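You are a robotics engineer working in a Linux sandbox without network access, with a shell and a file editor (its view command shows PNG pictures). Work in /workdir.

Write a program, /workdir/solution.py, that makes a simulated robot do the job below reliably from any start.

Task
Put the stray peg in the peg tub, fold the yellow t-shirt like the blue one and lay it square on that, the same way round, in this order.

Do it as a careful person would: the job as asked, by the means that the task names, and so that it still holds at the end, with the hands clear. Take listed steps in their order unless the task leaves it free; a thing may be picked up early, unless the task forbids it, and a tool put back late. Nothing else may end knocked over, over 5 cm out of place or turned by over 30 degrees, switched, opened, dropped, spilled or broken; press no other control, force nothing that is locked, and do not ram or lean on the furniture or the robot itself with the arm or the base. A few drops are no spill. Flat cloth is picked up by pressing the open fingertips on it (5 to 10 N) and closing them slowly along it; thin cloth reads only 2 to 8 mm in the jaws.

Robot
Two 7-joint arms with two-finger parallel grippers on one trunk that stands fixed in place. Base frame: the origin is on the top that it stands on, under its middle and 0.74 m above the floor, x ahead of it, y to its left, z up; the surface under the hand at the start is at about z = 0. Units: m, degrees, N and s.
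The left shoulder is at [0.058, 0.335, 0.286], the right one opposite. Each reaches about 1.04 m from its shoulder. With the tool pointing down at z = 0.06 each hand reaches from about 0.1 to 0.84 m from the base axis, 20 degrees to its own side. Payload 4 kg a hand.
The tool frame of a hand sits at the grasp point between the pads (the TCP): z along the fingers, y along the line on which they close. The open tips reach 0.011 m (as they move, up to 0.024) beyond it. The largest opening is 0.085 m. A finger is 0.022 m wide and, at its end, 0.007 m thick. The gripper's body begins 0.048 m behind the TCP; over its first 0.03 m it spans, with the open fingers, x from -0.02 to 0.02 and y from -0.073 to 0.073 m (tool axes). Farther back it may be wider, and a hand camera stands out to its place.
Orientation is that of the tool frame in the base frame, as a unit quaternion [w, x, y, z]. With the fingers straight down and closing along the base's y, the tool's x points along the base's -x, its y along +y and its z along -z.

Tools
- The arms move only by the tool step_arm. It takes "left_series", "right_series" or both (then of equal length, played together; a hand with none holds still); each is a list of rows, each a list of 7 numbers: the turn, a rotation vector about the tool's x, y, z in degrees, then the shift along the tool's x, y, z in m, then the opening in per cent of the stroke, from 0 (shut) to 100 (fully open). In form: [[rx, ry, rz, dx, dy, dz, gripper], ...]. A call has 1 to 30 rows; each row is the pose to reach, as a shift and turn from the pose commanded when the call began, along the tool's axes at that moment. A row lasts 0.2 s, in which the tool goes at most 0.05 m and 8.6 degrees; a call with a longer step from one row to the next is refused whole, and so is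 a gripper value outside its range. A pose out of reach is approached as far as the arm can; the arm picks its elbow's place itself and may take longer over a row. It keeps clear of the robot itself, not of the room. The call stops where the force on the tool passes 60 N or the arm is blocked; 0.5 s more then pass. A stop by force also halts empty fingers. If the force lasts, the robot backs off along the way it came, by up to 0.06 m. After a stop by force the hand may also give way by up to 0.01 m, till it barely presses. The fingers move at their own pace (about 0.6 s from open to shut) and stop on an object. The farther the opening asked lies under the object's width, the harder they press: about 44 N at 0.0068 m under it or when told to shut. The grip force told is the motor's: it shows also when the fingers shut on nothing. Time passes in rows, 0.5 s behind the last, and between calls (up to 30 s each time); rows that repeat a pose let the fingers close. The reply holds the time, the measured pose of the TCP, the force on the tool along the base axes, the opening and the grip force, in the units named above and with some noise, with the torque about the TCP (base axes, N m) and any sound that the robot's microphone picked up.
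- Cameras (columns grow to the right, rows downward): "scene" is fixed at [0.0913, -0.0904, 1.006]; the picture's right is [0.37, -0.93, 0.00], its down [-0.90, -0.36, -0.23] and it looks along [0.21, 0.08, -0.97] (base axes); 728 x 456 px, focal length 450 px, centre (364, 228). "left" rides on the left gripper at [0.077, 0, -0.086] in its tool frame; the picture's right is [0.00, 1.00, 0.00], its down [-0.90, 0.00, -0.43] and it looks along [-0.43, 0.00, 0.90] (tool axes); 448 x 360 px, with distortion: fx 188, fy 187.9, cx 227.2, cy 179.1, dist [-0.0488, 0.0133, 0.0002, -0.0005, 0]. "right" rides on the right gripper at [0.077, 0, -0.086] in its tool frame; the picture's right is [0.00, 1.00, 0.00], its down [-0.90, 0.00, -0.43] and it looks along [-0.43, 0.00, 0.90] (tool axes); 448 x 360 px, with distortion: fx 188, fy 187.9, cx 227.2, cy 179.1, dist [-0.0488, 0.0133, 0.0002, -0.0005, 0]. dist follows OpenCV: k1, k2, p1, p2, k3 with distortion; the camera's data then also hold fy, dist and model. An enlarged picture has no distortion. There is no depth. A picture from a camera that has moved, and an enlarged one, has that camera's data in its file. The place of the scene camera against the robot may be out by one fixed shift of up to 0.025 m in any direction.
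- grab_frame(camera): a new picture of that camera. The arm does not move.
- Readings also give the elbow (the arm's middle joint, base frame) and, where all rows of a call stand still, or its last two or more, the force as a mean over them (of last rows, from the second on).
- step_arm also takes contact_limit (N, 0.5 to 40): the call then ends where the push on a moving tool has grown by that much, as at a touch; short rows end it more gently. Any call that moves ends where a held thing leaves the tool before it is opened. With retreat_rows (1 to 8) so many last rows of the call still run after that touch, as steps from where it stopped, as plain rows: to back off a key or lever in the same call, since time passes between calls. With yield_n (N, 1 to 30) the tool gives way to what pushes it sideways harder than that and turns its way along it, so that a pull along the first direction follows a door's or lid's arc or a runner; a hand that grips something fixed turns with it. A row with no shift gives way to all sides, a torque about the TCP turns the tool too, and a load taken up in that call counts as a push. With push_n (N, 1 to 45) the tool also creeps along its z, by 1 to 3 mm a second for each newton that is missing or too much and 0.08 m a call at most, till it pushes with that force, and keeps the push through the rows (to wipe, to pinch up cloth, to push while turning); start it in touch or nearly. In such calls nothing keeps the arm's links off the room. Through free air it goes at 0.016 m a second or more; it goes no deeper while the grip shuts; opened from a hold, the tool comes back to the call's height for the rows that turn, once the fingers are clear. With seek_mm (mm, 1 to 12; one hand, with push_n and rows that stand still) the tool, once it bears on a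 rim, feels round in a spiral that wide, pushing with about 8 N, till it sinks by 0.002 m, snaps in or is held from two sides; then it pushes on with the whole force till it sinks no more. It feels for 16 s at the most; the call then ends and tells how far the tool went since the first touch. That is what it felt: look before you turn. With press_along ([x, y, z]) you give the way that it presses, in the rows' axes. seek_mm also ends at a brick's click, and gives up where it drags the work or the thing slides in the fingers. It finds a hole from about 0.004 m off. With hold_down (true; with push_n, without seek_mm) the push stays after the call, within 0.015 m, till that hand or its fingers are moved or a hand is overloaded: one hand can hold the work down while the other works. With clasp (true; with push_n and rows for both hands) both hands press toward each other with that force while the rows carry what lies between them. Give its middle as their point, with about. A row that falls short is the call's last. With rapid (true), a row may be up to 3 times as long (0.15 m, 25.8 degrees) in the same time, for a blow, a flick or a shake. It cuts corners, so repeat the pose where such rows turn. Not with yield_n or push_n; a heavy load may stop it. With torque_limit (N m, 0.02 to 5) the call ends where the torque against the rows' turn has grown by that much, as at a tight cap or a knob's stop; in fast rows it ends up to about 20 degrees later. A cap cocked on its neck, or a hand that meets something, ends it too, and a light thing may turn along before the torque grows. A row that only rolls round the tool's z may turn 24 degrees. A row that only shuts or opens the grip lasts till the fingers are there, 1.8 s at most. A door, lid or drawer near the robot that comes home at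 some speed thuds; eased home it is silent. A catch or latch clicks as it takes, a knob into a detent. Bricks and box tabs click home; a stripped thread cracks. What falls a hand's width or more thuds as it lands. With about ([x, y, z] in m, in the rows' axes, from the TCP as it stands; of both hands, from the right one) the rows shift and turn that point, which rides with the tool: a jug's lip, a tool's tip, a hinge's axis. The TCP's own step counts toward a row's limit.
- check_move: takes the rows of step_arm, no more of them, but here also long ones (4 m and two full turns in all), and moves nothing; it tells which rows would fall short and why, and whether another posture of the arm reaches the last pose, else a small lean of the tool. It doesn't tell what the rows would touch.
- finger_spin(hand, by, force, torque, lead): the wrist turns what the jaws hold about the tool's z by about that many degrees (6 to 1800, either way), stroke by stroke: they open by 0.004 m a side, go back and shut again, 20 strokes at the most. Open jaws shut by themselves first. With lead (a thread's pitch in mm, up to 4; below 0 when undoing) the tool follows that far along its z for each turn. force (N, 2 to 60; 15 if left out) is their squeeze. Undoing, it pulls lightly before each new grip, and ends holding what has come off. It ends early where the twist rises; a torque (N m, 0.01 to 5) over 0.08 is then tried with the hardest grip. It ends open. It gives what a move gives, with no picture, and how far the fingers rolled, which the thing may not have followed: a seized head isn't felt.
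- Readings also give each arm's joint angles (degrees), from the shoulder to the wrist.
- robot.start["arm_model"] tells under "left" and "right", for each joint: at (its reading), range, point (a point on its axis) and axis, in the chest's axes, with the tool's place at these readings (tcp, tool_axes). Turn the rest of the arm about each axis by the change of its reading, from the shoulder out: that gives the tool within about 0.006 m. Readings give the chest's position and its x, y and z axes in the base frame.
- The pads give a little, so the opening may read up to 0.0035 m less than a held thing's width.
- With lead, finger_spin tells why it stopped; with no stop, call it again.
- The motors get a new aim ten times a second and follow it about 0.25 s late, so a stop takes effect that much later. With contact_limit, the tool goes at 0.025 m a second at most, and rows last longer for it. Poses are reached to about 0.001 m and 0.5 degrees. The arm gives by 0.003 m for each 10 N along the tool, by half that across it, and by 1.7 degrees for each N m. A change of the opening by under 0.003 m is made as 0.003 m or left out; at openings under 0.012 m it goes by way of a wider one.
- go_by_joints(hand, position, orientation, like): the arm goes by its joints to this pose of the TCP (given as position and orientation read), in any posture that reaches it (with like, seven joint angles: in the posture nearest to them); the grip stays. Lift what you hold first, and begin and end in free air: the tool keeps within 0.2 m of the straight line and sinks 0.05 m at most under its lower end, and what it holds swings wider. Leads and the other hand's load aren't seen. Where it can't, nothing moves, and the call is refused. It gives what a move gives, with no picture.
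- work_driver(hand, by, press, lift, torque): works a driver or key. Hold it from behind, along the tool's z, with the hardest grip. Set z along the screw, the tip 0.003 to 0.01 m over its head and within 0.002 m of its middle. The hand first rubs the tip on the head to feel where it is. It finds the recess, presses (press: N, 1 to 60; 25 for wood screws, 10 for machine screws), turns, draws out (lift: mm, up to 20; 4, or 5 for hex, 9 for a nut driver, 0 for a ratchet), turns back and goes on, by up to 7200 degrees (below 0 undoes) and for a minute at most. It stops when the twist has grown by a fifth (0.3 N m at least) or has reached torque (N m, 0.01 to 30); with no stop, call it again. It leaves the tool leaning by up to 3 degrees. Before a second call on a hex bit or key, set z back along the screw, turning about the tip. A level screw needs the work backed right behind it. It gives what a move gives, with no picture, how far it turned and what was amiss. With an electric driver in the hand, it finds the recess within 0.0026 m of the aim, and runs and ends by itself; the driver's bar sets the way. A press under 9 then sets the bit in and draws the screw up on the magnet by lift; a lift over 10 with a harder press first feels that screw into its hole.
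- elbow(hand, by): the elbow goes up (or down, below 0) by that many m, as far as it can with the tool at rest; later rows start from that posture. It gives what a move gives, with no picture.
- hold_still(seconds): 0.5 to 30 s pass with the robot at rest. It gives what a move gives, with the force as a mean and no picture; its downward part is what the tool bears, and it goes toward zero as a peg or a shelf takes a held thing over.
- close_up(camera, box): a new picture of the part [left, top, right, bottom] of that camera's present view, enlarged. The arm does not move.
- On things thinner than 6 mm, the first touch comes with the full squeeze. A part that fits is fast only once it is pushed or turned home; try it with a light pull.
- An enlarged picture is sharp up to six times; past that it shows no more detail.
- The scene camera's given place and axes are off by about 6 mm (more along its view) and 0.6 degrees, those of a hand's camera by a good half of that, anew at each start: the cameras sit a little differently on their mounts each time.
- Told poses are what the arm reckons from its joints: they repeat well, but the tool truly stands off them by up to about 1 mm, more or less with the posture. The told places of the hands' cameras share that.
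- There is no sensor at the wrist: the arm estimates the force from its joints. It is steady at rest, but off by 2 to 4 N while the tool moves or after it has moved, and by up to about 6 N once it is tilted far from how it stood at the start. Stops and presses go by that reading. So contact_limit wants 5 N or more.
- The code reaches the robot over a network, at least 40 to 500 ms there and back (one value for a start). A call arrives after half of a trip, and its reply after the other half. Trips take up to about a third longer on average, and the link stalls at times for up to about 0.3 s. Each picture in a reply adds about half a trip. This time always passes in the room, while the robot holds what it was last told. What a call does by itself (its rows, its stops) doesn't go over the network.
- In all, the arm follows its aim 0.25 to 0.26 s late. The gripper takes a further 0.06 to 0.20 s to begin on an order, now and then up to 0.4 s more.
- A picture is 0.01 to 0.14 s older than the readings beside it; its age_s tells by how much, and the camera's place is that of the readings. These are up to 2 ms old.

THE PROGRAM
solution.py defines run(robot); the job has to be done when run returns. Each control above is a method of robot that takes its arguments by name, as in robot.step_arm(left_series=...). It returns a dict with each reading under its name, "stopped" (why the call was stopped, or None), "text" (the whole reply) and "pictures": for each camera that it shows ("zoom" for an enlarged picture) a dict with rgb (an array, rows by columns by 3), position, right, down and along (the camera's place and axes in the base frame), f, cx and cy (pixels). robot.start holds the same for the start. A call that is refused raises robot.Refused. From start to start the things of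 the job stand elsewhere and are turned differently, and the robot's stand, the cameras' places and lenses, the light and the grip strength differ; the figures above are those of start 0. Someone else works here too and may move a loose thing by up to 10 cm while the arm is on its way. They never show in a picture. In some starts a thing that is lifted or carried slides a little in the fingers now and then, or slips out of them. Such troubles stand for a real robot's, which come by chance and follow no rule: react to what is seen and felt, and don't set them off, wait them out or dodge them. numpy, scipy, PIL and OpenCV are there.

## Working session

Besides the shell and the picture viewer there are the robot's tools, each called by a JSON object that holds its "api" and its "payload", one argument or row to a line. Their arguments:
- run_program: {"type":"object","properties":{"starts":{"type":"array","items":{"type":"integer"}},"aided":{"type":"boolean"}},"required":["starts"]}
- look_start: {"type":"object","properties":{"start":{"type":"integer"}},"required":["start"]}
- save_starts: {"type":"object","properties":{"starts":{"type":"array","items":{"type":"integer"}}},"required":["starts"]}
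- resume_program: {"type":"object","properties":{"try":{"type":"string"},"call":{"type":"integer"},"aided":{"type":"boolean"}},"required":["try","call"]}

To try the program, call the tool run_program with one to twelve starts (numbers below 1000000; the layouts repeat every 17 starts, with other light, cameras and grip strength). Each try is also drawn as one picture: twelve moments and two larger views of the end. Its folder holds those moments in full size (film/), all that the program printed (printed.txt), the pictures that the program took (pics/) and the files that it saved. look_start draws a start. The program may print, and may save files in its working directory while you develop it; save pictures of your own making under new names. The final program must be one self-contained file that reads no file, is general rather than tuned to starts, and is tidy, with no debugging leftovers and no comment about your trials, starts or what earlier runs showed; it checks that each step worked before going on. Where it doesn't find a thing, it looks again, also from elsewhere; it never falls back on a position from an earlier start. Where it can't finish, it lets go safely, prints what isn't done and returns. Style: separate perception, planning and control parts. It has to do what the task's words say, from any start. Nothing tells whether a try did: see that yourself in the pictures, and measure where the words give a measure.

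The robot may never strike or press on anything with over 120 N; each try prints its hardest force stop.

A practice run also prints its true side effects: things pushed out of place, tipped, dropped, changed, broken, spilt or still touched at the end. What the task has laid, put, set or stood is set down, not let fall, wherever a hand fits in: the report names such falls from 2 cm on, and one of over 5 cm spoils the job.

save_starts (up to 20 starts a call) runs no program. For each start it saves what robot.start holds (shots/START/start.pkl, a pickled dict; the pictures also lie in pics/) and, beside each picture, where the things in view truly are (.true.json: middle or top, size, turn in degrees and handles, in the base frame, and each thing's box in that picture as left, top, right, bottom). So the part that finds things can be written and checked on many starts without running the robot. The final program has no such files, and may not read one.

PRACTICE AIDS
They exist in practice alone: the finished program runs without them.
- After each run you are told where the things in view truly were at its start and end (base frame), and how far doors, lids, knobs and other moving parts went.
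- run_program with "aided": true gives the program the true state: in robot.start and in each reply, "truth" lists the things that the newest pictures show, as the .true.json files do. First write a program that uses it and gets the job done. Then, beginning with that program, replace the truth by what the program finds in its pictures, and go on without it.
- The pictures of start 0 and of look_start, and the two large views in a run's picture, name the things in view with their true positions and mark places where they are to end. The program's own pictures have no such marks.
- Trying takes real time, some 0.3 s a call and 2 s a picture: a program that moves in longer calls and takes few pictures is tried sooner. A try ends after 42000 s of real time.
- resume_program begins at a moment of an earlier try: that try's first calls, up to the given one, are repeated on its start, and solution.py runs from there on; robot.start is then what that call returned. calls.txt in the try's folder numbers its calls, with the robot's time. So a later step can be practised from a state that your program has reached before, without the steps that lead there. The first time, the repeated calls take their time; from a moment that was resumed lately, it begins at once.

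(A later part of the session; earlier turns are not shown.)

```bash
cd /workdir; cat src/00_head.py src/10_camera.py src/11_relief.py src/12_things.py
```

```text
"""Put the stray peg in its tub, then fold the yellow t-shirt like the blue one and lay it on that.

Parts: geometry, perception, planning, control, and the job itself. Units are metres and degrees,
in the robot's base frame.
"""
import itertools
from contextlib import suppress
from dataclasses import dataclass, replace
from functools import cached_property

import cv2
import numpy as np
from scipy import ndimage
from scipy.optimize import least_squares, minimize
from scipy.spatial.distance import cdist
from scipy.spatial.transform import Rotation


# ======================================================================================
# Geometry
# ======================================================================================

HANDS = ("left", "right")
OTHER = {"left": "right", "right": "left"}
OUTWARD = {"left": 1, "right": -1}
SHOULDER = {"left": np.array([0.06, 0.335, 0.286]), "right": np.array([0.06, -0.335, 0.286])}
STANDS = np.array([[0, 0, 0.048], [0.06, 0.335, 0.055], [0.06, -0.335, 0.055]])  # x, y and radius
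UPPER_ARM, FOREARM, HAND_LENGTH = 0.421, 0.314, 0.31
STROKE = 0.085


class Failure(Exception):
    """The job cannot go on."""


def vec(*values):
    return np.array(values, float)


def at(xy, z):
    return vec(xy[0], xy[1], z)


def length(v):
    return np.linalg.norm(v, axis=-1)


def unit(v):
    return np.asarray(v, float) / np.maximum(length(v), 1e-9)[..., None]


def wrap(angle):
    return (angle + 180) % 360 - 180


def bearing(v):
    return float(np.degrees(np.arctan2(v[1], v[0])))


def heading(angle):
    return vec(np.cos(np.radians(angle)), np.sin(np.radians(angle)))


def left_of(v):
    return vec(-v[1], v[0])


def excess(x):
    return np.maximum(x, 0)


def from_robot(points):
    """Distance of places on the table from the robot's stands."""
    return (length(points[..., None, :] - STANDS[:, :2]) - STANDS[:, 2]).min(-1)


@dataclass
class Frame:
    """A place on the table with a direction; local coordinates are (ahead, to the left)."""
    origin: np.ndarray
    angle: float

    @property
    def axes(self):
        return np.array([heading(self.angle), heading(self.angle + 90)])

    def world(self, local):
        return self.origin + np.asarray(local) @ self.axes

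    def local(self, world):
        return (np.asarray(world) - self.origin) @ self.axes.T


@dataclass
class Box(Frame):
    """A rectangular thing on the table; size is (along its direction, across it)."""
    size: np.ndarray
    top: float = 0.0

    def distance(self, points):
        """Distance of points from the outline, below zero inside."""
        d = np.abs(self.local(points)) - self.size / 2
        return length(excess(d)) + np.minimum(d.max(-1), 0)


def same_place(a, b):
    return length(a.origin - b.origin) < 0.012 and abs(wrap(2 * (a.angle - b.angle))) < 20


@dataclass
class Pose:
    """A hand's pose. p is the place of the fingertips with the height of the TCP; side is the bearing
    of the hand's camera; lean is the tilt of the fingers, as a vector toward where their tips point."""
    p: np.ndarray
    side: float
    lean: np.ndarray
    gap: float

    @property
    def rotation(self):
        return tilt(self.lean) * Rotation.from_euler("xz", [180, self.side], degrees=True)

    @property
    def tcp(self):
        return self.p - tip_offset(self.lean)

    def toward(self, other, t):
        return Pose(self.p + (other.p - self.p) * t, self.side + (other.side - self.side) * t,
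                    self.lean + (other.lean - self.lean) * t, other.gap)


def tilt(lean):
    return Rotation.from_rotvec(lean @ vec([0, -1, 0], [1, 0, 0]), degrees=True)


def finger_axis(lean):
    angle = np.radians(length(lean))[..., None]
    return np.concatenate([np.radians(lean) * np.sinc(angle / np.pi), -np.cos(angle)], -1)


def tip_offset(lean):
    return finger_axis(lean) * (0.02, 0.02, 0)


def arm_points(hand, p, lean):
    """Elbow and wrist of an arm that holds its elbow high."""
    wrist = p - tip_offset(lean) - HAND_LENGTH * finger_axis(lean)
    span = length(wrist - SHOULDER[hand])[..., None]
    along = (wrist - SHOULDER[hand]) / span
    cosine = np.clip((UPPER_ARM ** 2 + span ** 2 - FOREARM ** 2) / (2 * UPPER_ARM * span), -1, 1)
    up = unit(vec(0, 0, 1) - along[..., 2:] * along)
    return SHOULDER[hand] + UPPER_ARM * (cosine * along + np.sqrt(1 - cosine ** 2) * up), wrist


def arm_strain(hand, p, lean):
    """Zero where the arm reaches the pose with ease, else a measure of how far it is from that."""
    elbow, wrist = arm_points(hand, p, lean)
    span = length(wrist - SHOULDER[hand])
    bend = np.degrees(np.arccos(np.clip((unit(wrist - elbow) * finger_axis(lean)).sum(-1), -1, 1)))
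    cramped = excess(0.28 - span) + excess(span - 0.715) + excess(-0.08 - elbow[..., 0])
    if hand == "right":
        cramped = cramped + excess(np.minimum(-0.365, p[..., 1] - 0.02) - elbow[..., 1])
    return 200 * cramped + excess(bend - 106) + excess(22 - bend)


LEANS = np.array([v for v in itertools.product(np.arange(-72.0, 73, 2), repeat=2) if np.hypot(*v) <= 72])


def easy_lean(hand, p, wish=(0, 0)):
    """The lean nearest to the wish with which the arm reaches p."""
    wish = np.array(wish, float)
    if arm_strain(hand, p, wish) == 0:
        return wish
    return LEANS[np.argmin(20 * arm_strain(hand, p, LEANS) + length(LEANS - wish))]


def neutral_side(hand, p, lean):
    """The side in the middle of the wrist's range of roll."""
    out = p - tip_offset(lean) - HAND_LENGTH * finger_axis(lean) - SHOULDER[hand]
    return np.degrees(np.arctan2(out[..., 1], out[..., 0]))


# ======================================================================================
# Perception: cameras
# ======================================================================================

@dataclass
class View:
    """A picture of a hand's camera; axes holds the picture's right, down and along."""
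    hand: str
    rgb: np.ndarray
    position: np.ndarray
    axes: np.ndarray
    focal: np.ndarray
    centre: np.ndarray
    distortion: np.ndarray

    @classmethod
    def of(cls, hand, picture):
        axes = np.array([picture[k] for k in ("right", "down", "along")], float)
        return cls(hand, np.asarray(picture["rgb"]), np.array(picture["position"], float), axes,
                   vec(picture["f"], picture.get("fy", picture["f"])), vec(picture["cx"], picture["cy"]),
                   np.array(picture.get("dist", np.zeros(5)), float))

    def balanced(self, gains):
        return replace(self, rgb=np.minimum(self.rgb * gains, 255).astype("f4"))

    def corrected(self, mounting):
        """The view once its camera's mounting error (a shift and a turn) is allowed for."""
        error = mounting[self.hand]
        return replace(self, position=self.position + error[:3] @ self.axes,
                       axes=Rotation.from_rotvec(error[3:], degrees=True).as_matrix() @ self.axes)

    def project(self, points):
        q = (points - self.position) @ self.axes.T
        xy = q[..., :2] / np.maximum(q[..., 2:], 1e-3)
        if self.distortion.any():
            k1, k2, p1, p2, k3 = self.distortion
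            r = np.minimum((xy * xy).sum(-1, keepdims=True), 4)
            xy = xy * (1 + r * (k1 + r * (k2 + r * k3)) + 2 * (xy @ vec(p2, p1))[..., None]) + r * vec(p2, p1)
        return xy * self.focal + self.centre

    def sample(self, image, points):
        """What the image, or a map made of it, holds where the points show."""
        return cv2.remap(image, self.project(points).astype("f4"), None, cv2.INTER_CUBIC)

    def shows(self, points):
        """Which points lie in the picture and above the part of it that the fingers hide."""
        pixel, q = self.project(points), (points - self.position) @ self.axes.T
        inside = (pixel > 1).all(-1) & (pixel < vec(*self.rgb.shape[1::-1]) - 2).all(-1)
        return inside & (q[..., 1] < 0.13 * q[..., 2])


@dataclass
class Grid:
    """A raster over the table, seen from above with x up and y to the left."""
    corner: np.ndarray
    shape: tuple
    cell: float

    @classmethod
    def over(cls, low, high, cell):
        return cls(np.array(high, float), tuple(np.ceil(np.subtract(high, low) / cell).astype(int)), cell)

    def place(self, index):
        return self.corner - self.cell * np.asarray(index, float)

    def index(self, xy):
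        return (self.corner - np.asarray(xy)) / self.cell

    @cached_property
    def cells(self):
        return self.place(np.moveaxis(np.indices(self.shape), 0, -1))

    def points(self, z=0.0):
        return np.dstack([self.cells, np.full(self.shape, z)])

    def read(self, image, xy):
        index = np.moveaxis(self.index(xy), -1, 0)
        return ndimage.map_coordinates(image.astype("f4", copy=False), index, order=1, mode="nearest")


def log_grey(rgb):
    return np.log(rgb.astype("f4") @ np.array([0.5, 0.4, 0.1], "f4") + 10)


def blur(image, sigma):
    return cv2.GaussianBlur(np.asarray(image, "f4"), (0, 0), sigma)


def spots(view, grid, z):
    """Distinctive spots of a view: their rays in the camera's axes, rough places and descriptors."""
    points = grid.points(z)
    grey = view.sample(log_grey(view.rgb), points)
    colours = Colours(np.clip(view.sample(view.rgb, points), 0, 255))
    seen = morph(view.shows(points), cv2.MORPH_ERODE, 7) & morph(~colours.grey, cv2.MORPH_OPEN, 2)
    detail = blur(grey, 0.8) - blur(grey, 8)
    detail = np.clip(128 + 45 * detail / np.sqrt(blur(detail ** 2, 10) + 0.04 ** 2), 0, 255)
    found, descriptors = cv2.SIFT_create(contrastThreshold=0.03).detectAndCompute(detail.astype("u1"), seen.astype("u1"))
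    if len(found) < 2:
        return None
    places = grid.place([k.pt[::-1] for k in found])
    rays = unit(np.c_[places, np.full(len(places), z)] - view.position) @ view.axes.T
    return rays, places, descriptors


def calibrate(views, grid):
    """Both cameras' mounting errors: those with which rays to the same spots meet best."""
    found = [spots(v, grid, 0.02) for v in views]
    pairs = []
    for i, j in itertools.combinations([k for k, f in enumerate(found) if f], 2):
        (rays_i, places_i, marks_i), (rays_j, places_j, marks_j) = found[i], found[j]
        if length(views[i].position - views[j].position) < 0.05:
            continue
        near = (length(places_i[:, None] - places_j) < 0.05).astype("u1")
        matches = [m for m in cv2.BFMatcher().knnMatch(marks_i, marks_j, 2, mask=near) if len(m) == 2]
        good = [a for a, b in matches if a.distance < min(0.75 * b.distance, 260)]
        if len(good) >= 5:
            pairs.append((i, j, rays_i[[m.queryIdx for m in good]], rays_j[[m.trainIdx for m in good]]))
    spread = vec(0.0035, 0.0035, 0.0045, 0.3, 0.3, 0.3)

    def mounting(x):
        return dict(zip(HANDS, x.reshape(2, 6) * spread))

    def misses(x):
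        fixed = [v.corrected(mounting(x)) for v in views]
        return np.concatenate([[]] + [unit(np.cross(a @ fixed[i].axes, b @ fixed[j].axes))
                                      @ (fixed[i].position - fixed[j].position) for i, j, a, b in pairs])

    x = np.zeros(12)
    for scale in (0.008, 0.004, 0.002, 0.001, 0.001, 0.001):
        weights = 1 / (1 + (misses(x) / scale) ** 2) / (2 * scale)
        x = least_squares(lambda y: np.r_[weights * misses(y), y], x, method="lm").x
    log('calib', [(i, j, len(a)) for i, j, a, b in pairs], np.round(x, 1), 'inl', (abs(misses(x)) < .0015).sum(), len(misses(x)), np.median(abs(misses(x))))  # DBG
    return mounting(x)


# ======================================================================================
# Perception: the table from above
# ======================================================================================

TABLE_GREY = vec(130, 124, 104)
STEP = 0.003  # between the points of an outline


class Colours:
    """Sorts the pixels of a balanced picture by what they may show."""

    def __init__(self, rgb):
        self.rgb = blur(rgb, 0.7) + 4
        r, g, b = np.moveaxis(self.rgb, -1, 0)
        self.warm, self.deep = np.log(r / g), np.log(g / b)
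        self.vivid = self.deep + (g - b) / 100
        yellowish = (self.warm > 0.08 * self.deep) & (self.warm < 0.28 + 0.11 * self.deep) & (r > 42)
        cloth = self.vivid[yellowish & (self.vivid > 1.3) & (r > 110)]
        least = min(1.5, 0.15 + 0.6 * np.median(cloth)) if len(cloth) > 500 else 1.5
        self.yellow = yellowish & (self.vivid > least - 0.2 * np.clip((r - 140) / 40, 0, 1))
        self.red = self.warm > 0.42 + 0.3 * self.deep
        self.blue = (self.warm < -0.15) & (self.deep < 0.15)
        self.grey = (np.abs(self.warm - 0.22 * self.deep) < 0.14) & (self.deep < 0.9) & (g > 45) & ~self.yellow


def disc(radius):
    size = 2 * int(round(radius)) + 1
    return cv2.getStructuringElement(cv2.MORPH_ELLIPSE, (size, size))


def morph(mask, operation, radius):
    return cv2.morphologyEx(mask.astype("u1"), operation, disc(radius)) > 0


def blobs(mask, least=1):
    """The connected parts of a mask with at least so many cells, largest first."""
    _, labels, stats, _ = cv2.connectedComponentsWithStats(mask.astype("u1"))
    sizes = stats[:, cv2.CC_STAT_AREA]
    return [labels == k for k in np.argsort(-sizes) if k and sizes[k] >= least]


def largest(mask):
    parts = blobs(mask)
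    return parts[0] if parts else np.zeros_like(mask)


def enclosing_box(grid, mask, top=0.0):
    """The smallest box round a mask, directed along its longer side."""
    middle, size, angle = cv2.minAreaRect(np.argwhere(mask).astype("f4"))
    size = (np.array(size) + 1) * grid.cell
    return Box(grid.place(middle), angle + 90 * (size[1] > size[0]), np.sort(size)[::-1], top)


@dataclass
class Plate:
    """What a camera sees from one place (eye), drawn as if all of it lay on the table."""
    grid: Grid
    rgb: np.ndarray
    seen: np.ndarray
    eye: np.ndarray

    @classmethod
    def of(cls, views, grid):
        """Join views from one place; close-ups count for more than the whole picture."""
        points = grid.points()
        total, weights = np.zeros(points.shape, "f4"), np.zeros(grid.shape, "f4")
        for view in views:
            pixel = length(view.position - points.mean((0, 1))) / view.focal[0]
            sharp = blur(view.rgb, max(0.3, 0.45 * grid.cell / pixel))
            inside = cv2.distanceTransform(view.shows(points).astype("u1"), cv2.DIST_L2, 3)
            weight = np.minimum(inside, 5) * (view.focal[0] / 200) ** 6
            total += weight[..., None] * view.sample(sharp, points)
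            weights += weight
        return cls(grid, np.clip(total / np.maximum(weights, 1e-6)[..., None], 0, 255), weights > 0, views[0].position)

    def lifted(self, image, grid, z):
        """An image of this plate drawn on another grid, as if all of it lay at the height z."""
        stretch = np.asarray(self.eye[2] / (self.eye[2] - z))[..., None]
        index = self.grid.index(self.eye[:2] + (grid.cells - self.eye[:2]) * stretch)
        return cv2.remap(np.asarray(image, "f4"), index[..., ::-1].astype("f4"), None, cv2.INTER_LINEAR)


@dataclass
class Relief:
    """Where a cloth lies, how high it is there, and how it looks from straight above."""
    grid: Grid
    mask: np.ndarray
    height: np.ndarray
    rgb: np.ndarray

    @property
    def area(self):
        return self.mask.sum() * self.grid.cell ** 2

    @property
    def points(self):
        return self.grid.cells[self.mask]

    @cached_property
    def outline(self):
        """Evenly spaced points along the edge, counter-clockwise."""
        contours, _ = cv2.findContours(self.mask.astype("u1"), cv2.RETR_EXTERNAL, cv2.CHAIN_APPROX_NONE)
        edge = self.grid.place(max(contours, key=len)[:, 0, ::-1])
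        edge = ndimage.gaussian_filter1d(edge, 1.5, axis=0, mode="wrap")
        edge = np.vstack([edge, edge[:1]])
        run = np.r_[0, np.cumsum(length(np.diff(edge, axis=0)))]
        return np.stack([np.interp(np.arange(0, run[-1], STEP), run, e) for e in edge.T], -1)


def smoothed_costs(costs, step, jump):
    """Sum the costs of the levels along rows and columns, with penalties for changing level."""
    total = np.zeros_like(costs)
    for axis, way in itertools.product((1, 2), (1, -1)):
        run = np.zeros_like(np.moveaxis(costs, axis, 0)[0])
        for cost, out in zip(np.moveaxis(costs, axis, 0)[::way], np.moveaxis(total, axis, 0)[::way]):
            run -= run.min(0)
            best = np.minimum(run, jump)
            best[1:] = np.minimum(best[1:], run[:-1] + step)
            best[:-1] = np.minimum(best[:-1], run[1:] + step)
            run = cost + best
            out += run
    return total


def weave(plate, mask):
    """The fine pattern of the cloth in the mask, as far as it changes from left to right."""
    inner = morph(mask, cv2.MORPH_ERODE, 1).astype("f4")

    def mean(image, across, along):
        total, weight = (cv2.GaussianBlur(i, (0, 0), across, sigmaY=along) for i in (image * inner, inner))
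        return total / (weight + 1e-4)

    grey = log_grey(plate.rgb)
    detail = (mean(grey, 0.7, 0.7) - mean(grey, 2.5, 0.7)) * inner
    return detail / np.sqrt(mean(detail ** 2, 2, 2) + 1e-6)


def relief_of(plates, masks, lowest, highest):
    """Measure a cloth that shows in the masks of two plates, by matching its weave level by level."""
    base = plates[0].grid
    places = base.cells[masks[0] & masks[1]]
    grid = Grid.over(places.min(0) - 0.03, places.max(0) + 0.03, base.cell)
    layers = [np.dstack([weave(p, m), m]) for p, m in zip(plates, masks)]
    levels = np.arange(lowest, highest, 0.002)
    costs = np.empty((len(levels), *grid.shape), "f4")
    for k, z in enumerate(levels):
        a, b = (p.lifted(layer, grid, z) for p, layer in zip(plates, layers))
        costs[k] = 0.15 * np.maximum(a[..., 1], b[..., 1]) - blur(a[..., 0] * b[..., 0], 1.8)
    costs = smoothed_costs(costs, 0.3, 3.5)
    best = costs.argmin(0).clip(1, len(levels) - 2)
    below, here, above = (np.take_along_axis(costs, best[None] + k, 0)[0] for k in (-1, 0, 1))
    height = levels[best] + 0.002 * np.clip(0.5 * (below - above) / (below - 2 * here + above + 1e-6), -1, 1)
    height = cv2.medianBlur(height.astype("f4"), 5)
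    mask = np.logical_and(*(p.lifted(m, grid, height) > 0.5 for p, m in zip(plates, masks)))
    mask = ndimage.binary_fill_holes(largest(morph(mask, cv2.MORPH_OPEN, 2)))
    return Relief(grid, mask, height, sum(p.lifted(p.rgb, grid, height) for p in plates) / 2)


def lowest_plane(relief):
    """The plane (slopes in x and y, and height at the origin) on which a spread cloth seems to lie."""
    inner = morph(relief.mask, cv2.MORPH_ERODE, 4)
    places, heights = relief.grid.cells[inner][::20], relief.height[inner][::20] - 0.004
    middle = places.mean(0)

    def misfit(plane):
        above = heights - (places - middle) @ plane[:2] - plane[2]
        return np.where(above > 0, 0.12 * above, -0.88 * above).mean() + 0.2 * plane[:2] @ plane[:2] + 4 * plane[2] ** 2

    plane = minimize(misfit, np.zeros(3), method="Powell").x
    return np.r_[plane[:2], plane[2] - middle @ plane[:2]]


def rescaled(grid, error, eye):
    """The grid that is right for things whose heights, seen from eye, were measured too high by error."""
    scale = eye[2] / (eye[2] - error)
    return Grid(eye[:2] + (grid.corner - eye[:2]) * scale, grid.shape, grid.cell * scale)


def levelled(relief, floor, eye):
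    """The relief with what is left of the cameras' errors taken out, so that the floor lies at z = 0."""
    error = relief.grid.cells @ floor[:2] + floor[2]
    return replace(relief, grid=rescaled(relief.grid, error[relief.mask].mean(), eye), height=relief.height - error)


def shirt_mask(plate):
    """Where the yellow shirt shows, its print included."""
    colours, cell = Colours(plate.rgb), plate.grid.cell
    shirt = largest(morph(colours.yellow & plate.seen, cv2.MORPH_OPEN, 0.003 / cell))
    for patch in blobs(colours.red & morph(shirt, cv2.MORPH_CLOSE, 0.03 / cell), 10):
        blurred, rim = (morph(patch, cv2.MORPH_DILATE, reach / cell) for reach in (0.005, 0.01))
        if shirt[rim & ~blurred].mean() > 0.45 and patch.sum() * cell ** 2 < 0.0048:
            shirt |= blurred
    shirt |= (colours.rgb[..., 0] > 160) & morph(shirt, cv2.MORPH_CLOSE, 0.016 / cell)
    return ndimage.binary_fill_holes(morph(shirt, cv2.MORPH_CLOSE, 0.003 / cell))


def colour_gains(plates):
    """Factors for red, green and blue that give the table its usual grey in a camera's pictures."""
    table = np.concatenate([p.rgb[largest(Colours(p.rgb).grey & p.seen)] for p in plates])
    return TABLE_GREY / np.median(table, 0) if len(table) > 1000 else np.ones(3)


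def table_top(plates):
    """The part of the table that the plates show, as a box; its edges run along the base's axes."""
    grid = plates[0].grid
    top = largest(sum(morph(Colours(p.rgb).grey & p.seen, cv2.MORPH_OPEN, 0.012 / grid.cell) for p in plates) > 0)
    x, y = np.where(top, np.moveaxis(grid.cells, -1, 0), np.nan)
    columns, rows = top.any(0), top.any(1)
    low = vec(-0.1, np.median(np.nanmin(y[rows], 1)))
    high = vec(np.median(np.nanmax(x[:, columns], 0)), np.percentile(np.nanmax(y[rows], 1), 75))
    return Box((low + high) / 2, 0.0, high - low)


def find_box(plate, table, colour, top, sides):
    """The largest thing of a colour that shows whole and whose sides lie in the given range."""
    grid = plate.grid
    mask = plate.lifted(getattr(Colours(plate.rgb), colour), grid, top) > 0.5
    seen = morph(plate.lifted(plate.seen, grid, top) > 0.5, cv2.MORPH_ERODE, 2)
    mask = morph(mask & (table.distance(grid.cells) < 0.02), cv2.MORPH_CLOSE, 0.004 / grid.cell)
    for part in blobs(morph(ndimage.binary_fill_holes(mask), cv2.MORPH_OPEN, 0.008 / grid.cell), 20):
        box = enclosing_box(grid, part, top)
        fills = part.sum() * grid.cell ** 2 > 0.72 * box.size.prod()
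        if fills and seen[part].all() and sides[0] < box.size[1] and box.size[0] < sides[1]:
            return box
    return None


def find_tub(plate, table):
    return find_box(plate, table, "red", 0.04, (0.07, 0.2))


def find_tub_below(plate, known):
    """The tub seen from close above, where the fingers may hide a part of it, or None."""
    grid = plate.grid
    red = plate.lifted(Colours(plate.rgb).red & plate.seen, grid, known.top) > 0.5
    red = largest(morph(ndimage.binary_fill_holes(morph(red, cv2.MORPH_CLOSE, 8)), cv2.MORPH_OPEN, 6))
    if red.sum() * grid.cell ** 2 < 0.55 * known.size.prod():
        return None
    box = enclosing_box(grid, red, known.top)
    hidden = morph(plate.lifted(plate.seen, grid, known.top) < 0.5, cv2.MORPH_DILATE, 4) & red
    options = []
    for angle in (box.angle, box.angle + 90):
        frame = Frame(box.origin, angle)
        extent = np.ptp(frame.local(grid.cells[red]), axis=0)
        toward = frame.local(grid.cells[hidden]).mean(0) if hidden.any() else np.zeros(2)
        missing = (known.size - extent) * (np.abs(toward) > 0.25 * extent)
        misfit = np.abs(known.size - extent - excess(missing)).max() + 0.1 * excess(missing).sum()
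        options.append((misfit, angle, frame.world(np.sign(toward) * excess(missing) / 2)))
    misfit, angle, origin = min(options, key=lambda option: option[0])
    return Box(origin, angle, known.size, known.top) if misfit < 0.022 else None


def find_pile(plate, table):
    """The pile with its rounded edges, which show too dark to be blue; or None."""
    face = find_box(plate, table, "blue", 0.04, (0.15, 0.32))
    return face and replace(face, size=face.size + 0.012)


def slim_things(grid, mask, allowed):
    """The peg-shaped parts of a mask that lie wholly where they are allowed to, each with its box."""
    mask = morph(morph(mask, cv2.MORPH_CLOSE, 0.003 / grid.cell), cv2.MORPH_OPEN, 0.003 / grid.cell)
    for part in blobs(mask, 0.0005 / grid.cell ** 2):
        box = enclosing_box(grid, part, 0.01)
        fills = part.sum() * grid.cell ** 2 > 0.6 * box.size.prod()
        if fills and allowed[part].all() and 0.055 < box.size[0] < 0.1 and 0.008 < box.size[1] < 0.032:
            yield part, replace(box, angle=bearing(np.linalg.eigh(np.cov(grid.cells[part].T))[1][:, 1]))


def find_peg(plate, table):
    """The wooden peg where it lies on the bare table, or None. Its tone sets it off, also in shade."""
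    grid, colours = plate.grid, Colours(plate.lifted(plate.rgb, plate.grid, 0.007))
    tone = colours.warm - 0.2 * colours.deep
    bare = (colours.grey & plate.seen).astype("f4")
    tone = tone - blur(tone * bare, 0.025 / grid.cell) / (blur(bare, 0.025 / grid.cell) + 1e-4)
    allowed = morph(plate.seen, cv2.MORPH_ERODE, 0.008 / grid.cell) & (table.distance(grid.cells) < 0)
    allowed &= from_robot(grid.cells) > 0.005
    coloured = (colours.yellow & (colours.vivid > 2.2)) | colours.red | colours.blue
    coloured = morph(morph(coloured, cv2.MORPH_OPEN, 0.005 / grid.cell), cv2.MORPH_DILATE, 0.003 / grid.cell)
    plain = (colours.grey | (np.abs(tone) < 0.08)) & ~coloured
    best, peg = 0.1, None
    for least in (0.07, 0.1, 0.13):
        for part, box in slim_things(grid, (tone > least) & ~coloured, allowed):
            rim = np.abs(box.distance(grid.cells) - 0.009) < 0.003
            merit = (min(0.2, np.median(tone[part])) - 0.3 * (1 - plain[rim].mean()) - 0.05 * (1 - colours.grey[rim].mean())
                     - 5 * excess(box.size[1] - 0.02) - 2 * abs(box.size[0] - 0.072))
            log('   cand', least, box.origin.round(3), box.size.round(3), np.median(tone[part]).round(2), plain[rim].mean().round(2), colours.grey[rim].mean().round(2), merit.round(2))  # DBG
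            if merit > best:
                best, peg = merit, box
    return peg


def peg_in_tub(plate, tub):
    """Whether a peg-sized bar lies in the tub that is more yellow than the red floor on both its sides."""
    grid = plate.grid
    r, g, b = np.moveaxis(plate.rgb, -1, 0)
    hue = blur(plate.lifted((g - b) / np.maximum(r - b, 25) * plate.seen, grid, 0.012), 0.003 / grid.cell)
    middles = grid.cells[::2, ::2][tub.distance(grid.cells[::2, ::2]) < -0.008]
    pattern = np.array(list(itertools.product(np.linspace(-0.024, 0.024, 5), (0, -0.015, 0.015))))
    contrast = 0.0
    for angle in range(0, 180, 10):
        hues = grid.read(hue, middles[:, None] + Frame(vec(0, 0), angle).world(pattern)).reshape(-1, 5, 3)
        contrast = np.max(np.sort(hues[..., 0] - hues[..., 1:].max(-1))[:, 1], initial=contrast)
    log('  peg in tub %.2f' % contrast)  # DBG
    return contrast > 0.09


def measure_pile(plates, floor):
    """The top shirt of the pile as a box directed from its collar to its fold, or None."""
    masks = [ndimage.binary_fill_holes(largest(morph(Colours(p.rgb).blue & p.seen, cv2.MORPH_CLOSE, 2)))
             for p in plates]
    if (masks[0] & masks[1]).sum() < 1000:
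        return None
    relief = relief_of(plates, masks, -0.015, 0.09)
    top = float(np.median(relief.height[relief.mask]))
    grid = relief.grid
    face = largest(np.logical_and(*(p.lifted(m, grid, top - 0.004) > 0.5 for p, m in zip(plates, masks))))
    error = floor @ (0.35, 0.1, 1)
    grid = rescaled(grid, error, (plates[0].eye + plates[1].eye) / 2)
    box = enclosing_box(grid, face, top - error + 0.005)
    box.size += 0.009  # its rounded edges
    along, across = box.local(grid.cells[face]).T
    middle = np.abs(across) < 0.02
    if along[middle].max() < -along[middle].min():
        box = replace(box, angle=wrap(box.angle + 180))
    whole = all(morph(p.seen, cv2.MORPH_ERODE, 3)[m].all() for p, m in zip(plates, masks))
    return box if whole and 0.15 < box.size[1] and box.size[0] < 0.32 else None
```

```bash
cd /workdir; cat src/13_shirt.py src/20_reach.py
```

```text
# ======================================================================================
# Perception: how the shirt lies
# ======================================================================================

SHIRT_LENGTH, HEM_WIDTH = 0.41, 0.305
LAID_LENGTH = 0.435  # once it has hung from its hem
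# The left half of the flat shirt's outline: the origin is between the collar's tips, x points from the hem to there.
PATTERN = {"hem": [(-SHIRT_LENGTH, 0), (-SHIRT_LENGTH, HEM_WIDTH / 2)],
           "side": [(-SHIRT_LENGTH, HEM_WIDTH / 2), (-0.185, 0.156)],
           "sleeve": [(-0.172, 0.19), (-0.1, 0.228), (-0.04, 0.135)],
           "shoulder": [(-0.04, 0.135), (0, 0.052), (-0.008, 0)]}
LANDMARKS = {"hem": vec(-SHIRT_LENGTH, HEM_WIDTH / 2), "sleeve": vec(-0.1, 0.228)}
PINCH_GAP = 0.045


@dataclass
class Spot:
    """A place on the shirt's edge to pinch, with the direction from there into the cloth."""
    xy: np.ndarray
    inward: np.ndarray
    merit: float = 0.0
    index: int = 0
    sleeve: float = 0.0  # the chance that it is a sleeve's end
    base: float = 0.0  # the height of what it lies on

    @property
    def held(self):
        """Where the inner finger comes down."""
        return self.xy + self.inward * PINCH_GAP / 2


def edge_spots(relief):
    """Every point of the outline, with a merit that is high at thin, sharp corners."""
    grid, outline = relief.grid, relief.outline
    mask = relief.mask.astype("f4")
    reach = 0.016 / grid.cell
    cover = blur(mask, reach)
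    thickness = grid.read(blur(np.clip(relief.height, 0, 0.05) * mask, reach), outline) / grid.read(cover, outline)
    inward = unit(np.stack([-grid.read(g, outline) for g in np.gradient(cover)], -1))
    sharp = 0.5 - grid.read(cover, outline)
    exposed = 0.5 - grid.read(blur(mask, 2.5 * reach), outline)
    merit = 2 * sharp + 2 * exposed - excess(thickness - 0.006) / 0.03
    inset = np.clip(0.03 * sharp, 0.003, 0.01)[:, None]
    return [Spot(*values) for values in zip(outline + inset * inward, inward, merit, itertools.count())]


def surroundings(relief, places, reach):
    """For each place, the share of the table round it that the cloth covers, and its mean height there."""
    weights = np.exp(-cdist(places, relief.points[::7], "sqeuclidean") / (2 * reach ** 2))
    heights = np.clip(relief.height[relief.mask][::7], 0, 0.05)
    return weights.sum(1) * 7 * relief.grid.cell ** 2 / (2 * np.pi * reach ** 2), weights @ heights / weights.sum(1)


def corner_shapes(relief, corners):
    """What tells a sleeve's end from other corners: it is blunt but stands out far, has a notch and
    no long straight edge beside it, and is thicker than what lies round it."""
    outline, index = relief.outline, np.array([spot.index for spot in corners])
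    close, near, wide = (surroundings(relief, outline[index], reach) for reach in (0.01, 0.03, 0.064))
    notch = ndimage.maximum_filter1d(surroundings(relief, outline, 0.014)[0], 101, mode="wrap")[index]
    sides = outline[(index[:, None, None] + np.outer((1, -1), np.arange(3, 65))) % len(outline)]
    sides = sides - sides[:, :, :1]
    chords = unit(sides[:, :, -1:])
    bows = np.abs(sides[..., 0] * chords[..., 1] - sides[..., 1] * chords[..., 0]).max(-1)
    return np.c_[close[0], wide[0], notch, 30 * np.minimum(bows, 0.04).sum(1), 30 * (close[1] - near[1])]


def along_polyline(points, step):
    points = np.asarray(points, float)
    run = np.r_[0, np.cumsum(length(np.diff(points, axis=0)))]
    return np.stack([np.interp(np.arange(step / 2, run[-1], step), run, e) for e in points.T], -1)


def edge_distance(relief):
    """The distance from the outline for each cell, below zero on the cloth."""
    inside, outside = (ndimage.distance_transform_edt(m) for m in (relief.mask, ~relief.mask))
    return blur(outside - inside, 1) * relief.grid.cell


@dataclass
class Fit(Frame):
    """The pattern laid over the shirt; matches tells what share of each of its parts lies on the outline."""
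    matches: dict
    misfit: float


def fit_pattern(relief, edge):
    """Lay the pattern over the shirt, which may hang over the table's edge and may be drawn out at its hem."""
    parts = [(name, point * (1, side)) for name, line in PATTERN.items()
             for point in along_polyline(line, 0.012) for side in (1, -1)]
    names, points = (np.array(column) for column in zip(*parts))
    weights, slack = np.where(names == "sleeve", 0.5, 1.0), np.where(names == "hem", 0.022, 0.0)
    farthest = np.where(points[:, 0] > -0.08, max(edge, relief.points[:, 0].max() - 0.006), np.inf)
    distance = edge_distance(relief)

    def gaps(x):
        places = Frame(x[:2], 200 * x[2]).world(points + (0.19, 0))
        gap = relief.grid.read(distance, np.c_[np.minimum(places[:, 0], farthest), places[:, 1]])
        return gap - 0.8 * np.clip(gap, -slack, 0)

    def refined(x, scale):
        return least_squares(lambda y: weights * gaps(y), x, loss="cauchy", f_scale=scale, max_nfev=12)

    middle = relief.points.mean(0)
    rough = sorted((refined(np.r_[middle, angle / 200], 0.02) for angle in range(0, 360, 20)), key=lambda r: r.cost)
    x = min((refined(r.x, 0.005) for r in rough[:4]), key=lambda r: r.cost).x
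    matches = {name: float((np.abs(gaps(x)[names == name]) < 0.014).mean()) for name in PATTERN}
    misfit = float(np.average(np.minimum(np.abs(gaps(x)), 0.03), weights=weights))
    return Fit(Frame(x[:2], 200 * x[2]).world((0.19, 0)), float(wrap(200 * x[2])), matches, misfit)


def print_place(relief):
    """Where the print on the shirt's front shows, or None."""
    red = morph(Colours(relief.rgb).red & relief.mask, cv2.MORPH_OPEN, 2)
    return relief.grid.cells[red].mean(0) if red.sum() * relief.grid.cell ** 2 > 0.0002 else None


def spot_near(spots, place, reach):
    """The best spot within reach of a place, or None."""
    return max((s for s in spots if length(s.xy - place) < reach), key=lambda s: s.merit, default=None)


def bow_between(relief, a, b):
    """How far each point of the outline from spot a to spot b lies inside the straight line between them."""
    outline = np.roll(relief.outline, -a.index, 0)
    part = outline[:(b.index - a.index) % len(outline) + 1] - outline[0]
    return part @ left_of(unit(part[-1]))


def hem_likeness(relief, a, b):
    """Above zero if the outline from corner a to corner b is straight, thin, as long as the hem
    and square at both ends."""
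    outline, bow = np.roll(relief.outline, -a.index, 0), bow_between(relief, a, b)
    last = len(bow) - 1
    chord = outline[last] - outline[0]
    if not (0.235 < length(chord) < 0.33 and last * STEP < 1.25 * length(chord)):
        return -1.0
    inward = left_of(unit(chord))
    sides = outline[-36] - outline[0], outline[(last + 36) % len(outline)] - outline[last]
    skew = max(abs(wrap(bearing(side) - bearing(inward))) for side in sides)
    thickness = np.median(relief.grid.read(relief.height, outline[:last] + 0.015 * inward))
    return min(1 + bow.min() / 0.03, 1 - bow.max() / 0.017, 1 - skew / 26, 1 - thickness / 0.014,
               3 * (min(a.merit, b.merit) - 0.3))


@dataclass
class Sighting:
    """What is made out of the shirt at one look; edge is how far ahead the table ends."""
    relief: Relief
    edge: float

    @cached_property
    def spots(self):
        return edge_spots(self.relief)

    @cached_property
    def corners(self):
        """The best corners of the outline, best first."""
        found = []
        for spot in sorted(self.spots, key=lambda s: -s.merit):
            if len(found) < 9 and all(length(spot.xy - other.xy) > 0.055 for other in found):
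                found.append(spot)
        return found

    @cached_property
    def fit(self):
        return fit_pattern(self.relief, self.edge)

    @cached_property
    def face_up(self):
        return print_place(self.relief) is not None

    def landmarks(self, name, reach):
        """The hem's corners or the sleeves' ends by the pattern, left one first; None unless both show."""
        pair = [spot_near(self.spots, self.fit.world(LANDMARKS[name] * (1, OUTWARD[h])), reach) for h in HANDS]
        return pair if all(pair) else None

    def farthest(self, direction):
        return max(self.spots, key=lambda spot: spot.xy @ direction)

    def far_hem(self, place):
        """The hem's corners if it lies across the far end of a shirt that was laid from a place, else None."""
        ends = [self.farthest(heading(place.angle - 35 * OUTWARD[h])) for h in HANDS]
        ahead, across = place.local([spot.xy for spot in ends]).T
        square = ahead.mean() > 0.22 and np.ptp(ahead) < 0.07 and abs(across.mean()) < 0.07
        straight = bow_between(self.relief, *ends).max() < 0.022
        return ends if square and straight and abs(np.ptp(across) - HEM_WIDTH + 0.01) < 0.04 else None

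    def likely_hem(self):
        """The corners between which the outline is most like the hem, or None."""
        likeness, pair = max(((hem_likeness(self.relief, *pair), pair) for pair in itertools.permutations(self.corners, 2)),
                             key=lambda option: option[0])
        return pair if likeness > 0 else None

    @cached_property
    def cuffed(self):
        """Whether the hem of a shirt that is spread out is turned up along its edge."""
        band = self.fit.world(np.dstack(np.meshgrid(np.arange(-0.04, 0.04, 0.003) - SHIRT_LENGTH, np.linspace(-0.11, 0.11, 15))))
        heights = self.relief.grid.read(self.relief.height * morph(self.relief.mask, cv2.MORPH_ERODE, 2), band)
        return np.median(np.sort(heights)[:, -3]) > 0.0098

    def lies_flat(self):
        """Whether the body lies spread and smooth; a sleeve may be turned in."""
        relief, fit = self.relief, self.fit
        along, across = fit.local(relief.points).T
        heights = relief.height[relief.mask][(np.abs(across) < 0.085) & (along < -0.04) & (along > -0.33)]
        least = {"hem": 0.6, "side": 0.88, "shoulder": 0.45}
        log('  flat? mis %.1f ang %.0f' % (fit.misfit * 1000, fit.angle), np.round(list(fit.matches.values()), 1), 'up' if self.face_up else 'down', 'CUFF' * int(self.cuffed), len(heights) and np.percentile(heights, [50, 90, 98]).round(4))  # DBG
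        return (fit.misfit < 0.009 and all(fit.matches[name] >= share for name, share in least.items())
                and (np.percentile(heights, (90, 98)) < (0.0095, 0.015)).all())


@dataclass
class Strip(Frame):
    """A shirt whose sides are turned in, measured in the frame in which it lay flat."""
    points: np.ndarray
    hidden: float = -np.inf  # how far it reaches where it hangs over the table's edge

    @classmethod
    def of(cls, relief, frame, hidden=-np.inf):
        return cls(frame.origin, frame.angle, frame.local(relief.points), hidden)

    def edges(self, start, end):
        """How far it reaches to the left and to the right between two places along it."""
        across = self.points[(self.points[:, 0] > start) & (self.points[:, 0] < end), 1]
        return vec(across.max(), across.min()) if len(across) else np.zeros(2)

    def sides(self, start, end):
        """Its left and its right edge at each centimetre between two places along it."""
        return np.array([self.edges(x, x + 0.01) for x in np.arange(start, end - 0.005, 0.01)]).reshape(-1, 2)

    def ends(self, across, width=0.02):
        """Where it begins and ends along a line."""
        along = self.points[np.abs(self.points[:, 1] - across) < width / 2, 0]
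        return vec(along.min(), along.max()) if len(along) else np.zeros(2)

    @property
    def extent(self):
        """Where it begins and ends as a whole."""
        return vec(self.points[:, 0].min(), self.points[:, 0].max())

    @property
    def hem(self):
        return np.median([self.ends(across)[0] for across in (-0.05, 0, 0.05)])

    @property
    def collar(self):
        return max(self.extent[1], self.hidden)

    def with_overhang(self, edge):
        """The same, at the shirt's whole length if its collar hangs over the table's edge."""
        hangs = self.world(self.points)[:, 0].max() > edge + 0.004
        return replace(self, hidden=self.hem + LAID_LENGTH) if hangs else self

    def along(self, start, end, middles):
        """The same, measured in a frame that runs along a middle line given between two places."""
        slope, offset = np.polyfit(np.linspace(start - end, end - start, len(middles)) / 2, middles, 1)
        frame = Frame(self.world(((start + end) / 2, offset)), self.angle + np.degrees(0.8 * slope))
        frame.origin = frame.world((-(start + end) / 2, 0))
        return Strip(frame.origin, frame.angle, frame.local(self.world(self.points)), self.hidden)

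    def squared(self, start, end):
        """The same, measured along its own middle line between two places."""
        return self.along(start, end, self.sides(start, end).mean(1))

    def by_open_side(self, sign):
        """The same, measured along the shirt's middle line as the side that is not yet turned in shows it."""
        return self.along(-0.37, -0.21, self.sides(-0.37, -0.21)[:, int(sign > 0)] + sign * HEM_WIDTH / 2)


def strip_faults(strip, pile):
    """How far a strip is from making a neat packet; each measure is 1 at the limit."""
    upper, lower = strip.sides(-0.23, -0.05), strip.sides(-0.38, -0.23)
    left, right = np.median(upper, 0)
    both = np.vstack([upper, lower])
    return {"width": abs(left - right - pile.size[1]) / 0.025,
            "sides": max(both[:, 0].max() - left, right - both[:, 1].min()) / 0.015,
            "hem": (left - right - np.ptp(lower, axis=1).min()) / 0.09}


def packet_faults(packet, pile, growth=0.0):
    """How far a folded shirt is from being as large as the pile, with straight sides; 1 is the limit."""
    start, end = packet.extent
    sides = packet.sides(start + 0.035, end - 0.035)
    if len(sides) < 8:
        return {"length": np.inf}
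    left, right = np.median(sides, 0)
    return {"length": abs(packet.collar - start + growth - pile.size[0]) / 0.025,
            "width": abs(left - right - pile.size[1]) / 0.025,
            "sides": max(packet.points[:, 1].max() - left, right - packet.points[:, 1].min()) / 0.015,
            "square": max(left - sides[:, 0].min(), sides[:, 1].max() - right) / 0.03}


def stray_blue(plates, pile):
    """The area of blue cloth that shows well outside the place where the pile was measured."""
    grid = plates[0].grid
    away = np.abs(pile.distance(grid.cells) - 0.12) < 0.1
    return min((away & (p.lifted(Colours(p.rgb).blue & p.seen, grid, 0.03) > 0.5)).sum() for p in plates) * grid.cell ** 2


def stack_faults(relief, pile):
    """How far the shirt is from lying neatly on the pile, front up and collar toward the blue one's; 1 is the limit."""
    relief = replace(relief, mask=morph(relief.mask, cv2.MORPH_OPEN, 0.004 / relief.grid.cell))
    packet, mark = Strip.of(relief, pile), print_place(relief)
    start, end = packet.extent
    if mark is None or pile.local(mark)[0] < 0 or end - start < 0.16:
        return {"way round": np.inf}
    sides, own = packet.sides(start + 0.035, end - 0.035), packet.squared(start + 0.035, end - 0.035)
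    edges = np.r_[start, end, np.percentile(sides, (10, 90), axis=0).ravel()]
    wanted = np.r_[vec(-0.5, 0.5) * pile.size[0], vec(0.5, -0.5, 0.5, -0.5) * pile.size[1]]
    return {**packet_faults(own, pile), "edges": np.abs(edges - wanted).max() / 0.025,
            "turn": abs(own.angle - pile.angle) / 8, "collar": abs(own.local(mark)[1]) / 0.025,
            "smooth": (np.percentile(relief.height[relief.mask], 98) - pile.top) / 0.065}


# ======================================================================================
# Planning: where the hands fit
# ======================================================================================

HAND_BALLS = np.array([[0, 0.02, -0.015, 0.02], [0, -0.02, -0.015, 0.02], [0, 0.036, -0.06, 0.028],
                       [0, -0.036, -0.06, 0.028], [0.078, 0, -0.092, 0.028], [0, 0, -0.12, 0.043],
                       [0, 0, -0.18, 0.046], [0, 0, -0.24, 0.048], [0, 0, -0.3, 0.052]])  # tool frame
RADII = np.r_[HAND_BALLS[:, 3], np.full(5, 0.055), np.full(5, 0.062)]
SLIM_RADII = np.r_[0.008, 0.008, HAND_BALLS[2:, 3]]  # of the hand, where it stands beside a thing
THINGS_TOP = 0.042
ROLL_RANGE = 158
LOOK_SPACING = 0.15
COARSE_LEANS = LEANS[(LEANS % 6 == 0).all(1) & (length(LEANS) <= 60)]


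@dataclass
class Layout:
    """What stands on the table and has to be kept clear of."""
    table: Box
    tub: Box
    pile: Box

    @property
    def edge(self):
        return self.table.origin[0] + self.table.size[0] / 2

    def from_things(self, points):
        return np.minimum(self.tub.distance(points), self.pile.distance(points))

    def lowest(self, xy):
        """How low a closed hand may go at a place."""
        return 0.08 if self.from_things(xy) < 0.035 else 0.0


def balls(hand, pose):
    """Centres of balls that cover a hand, its forearm and its upper arm; the pose may hold many leans."""
    elbow, wrist = arm_points(hand, pose.p, pose.lean)
    held = pose.tcp[..., None, :] + HAND_BALLS[:, :3] @ np.swapaxes(pose.rotation.as_matrix(), -1, -2)
    links = [np.linspace(a, b, 6, axis=-2)[..., 1:, :] for a, b in ((wrist, elbow), (elbow, SHOULDER[hand]))]
    return np.concatenate([held, *links], -2)


def room_between(poses):
    """The distance between the two arms at these poses; with many leans, for each pair of them."""
    a, b = (balls(h, poses[h]) for h in HANDS)
    gaps = cdist(a.reshape(-1, 3), b.reshape(-1, 3)).reshape(-1, len(RADII), *b.shape[:-1])
    return np.squeeze((np.moveaxis(gaps, 1, -2) - RADII[:, None] - RADII).min((-2, -1)))


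def awkwardness(layout, hand, pose):
    """Zero for a pose that suits the arm and is clear of the stands, the table and the things on it;
    about 1 where it fails."""
    centres = balls(hand, pose)[..., :-5, :]
    own = centres[..., :len(HAND_BALLS), :]
    rooms = (from_robot(centres[..., :2]) - RADII[:-5] + excess(centres[..., 2] - 0.36) - 0.013,
             centres[..., 2:, 2] - RADII[2:-5] - 0.015,
             np.hypot(excess(layout.from_things(own[..., :2])), excess(own[..., 2] - THINGS_TOP)) - SLIM_RADII)
    roll = np.abs(pose.side - neutral_side(hand, pose.p, pose.lean))
    return (arm_strain(hand, pose.p, pose.lean) / 4 + excess(0.008 - np.concatenate(rooms, -1).min(-1)) / 0.008
            + excess(roll - ROLL_RANGE + 12) / 12)


def crowding(poses):
    """Zero where the arms are well clear of each other; about 1 where they would meet."""
    return excess(0.027 - room_between(poses)) / 0.02


def paired(layout, poses, pinching=False):
    """Both hands' poses with leans near their own, at which both arms are at ease and clear of each
    other; and what that costs. While pinching, a lean along the closing line costs more."""
    options, costs = {}, {}
    for hand, q in poses.items():
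        leans = np.vstack([q.lean, COARSE_LEANS])
        away = length(leans - q.lean)
        cost = away / 150 + (away / 45) ** 2 + 3 * awkwardness(layout, hand, replace(q, lean=leans))
        cost += pinching * np.abs(leans @ heading(q.side + 90)) / 20
        best = np.argsort(cost)[:90]
        options[hand], costs[hand] = replace(q, lean=leans[best]), cost[best]
    total = costs["left"][:, None] + costs["right"] + 3 * crowding(options)
    chosen = np.unravel_index(total.argmin(), total.shape)
    return {h: replace(poses[h], lean=options[h].lean[k]) for h, k in zip(HANDS, chosen)}, float(total.min())


def grasp_poses(layout, hand, p, closing, gap):
    """Both ways to stand at p with the fingers closing along a bearing, as upright as there is room
    for; each with a cost. A lean along the closing line lifts one fingertip, so it costs more."""
    leans = LEANS[length(LEANS) <= 50]
    neutral = neutral_side(hand, p, vec(0, 0))
    ways = []
    for side in neutral + wrap(closing + vec(90, -90) - neutral):
        cost = (length(leans) / 150 + (length(leans) / 45) ** 2 + np.abs(leans @ heading(closing)) / 20
                + 3 * awkwardness(layout, hand, Pose(p, side, leans, gap)))
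        ways.append((cost.min(), Pose(p, side, leans[np.argmin(cost)], gap)))
    return ways


def around(spot, reach):
    """The low and the high corner of a square zone of the table."""
    return np.asarray(spot, float) + vec([-reach], [reach])


def viewpoints(zone):
    """Poses of both hands, side by side, from which their cameras show a zone with most to spare."""
    x, z, pitch, roll = (g.ravel() for g in np.meshgrid(np.arange(0.28, 0.53, 0.02), np.arange(0.42, 0.57, 0.02),
                                                        np.arange(-20.0, 13, 2), (0.0, 6, 12)))
    sine, cosine = np.sin(np.radians(pitch)), np.cos(np.radians(pitch))
    eye_x, eye_z = x + 0.077 * cosine - 0.086 * sine, z + 0.077 * sine + 0.086 * cosine
    near, far = (eye_x + eye_z * np.tan(np.radians(pitch + limit)) for limit in (-32.5, 18))
    spare = np.minimum(np.minimum(zone[0, 0] - near, far - zone[1, 0]), 0.06)
    cost = -10 * spare + np.abs(z - 0.48) + np.abs(pitch) / 100 + np.abs(x - 0.38) / 4 + roll / 60
    poses = {}
    for hand in HANDS:
        y = np.clip(zone[:, 1].mean(), 0.06, 0.3) + OUTWARD[hand] * LOOK_SPACING
        p, lean = np.stack([x, np.full_like(x, y), z], -1), np.stack([pitch, -OUTWARD[hand] * roll], -1)
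        best = np.argmin(cost + arm_strain(hand, p, lean))
        poses[hand] = Pose(p[best], 0.0, lean[best], STROKE)
    return poses
```

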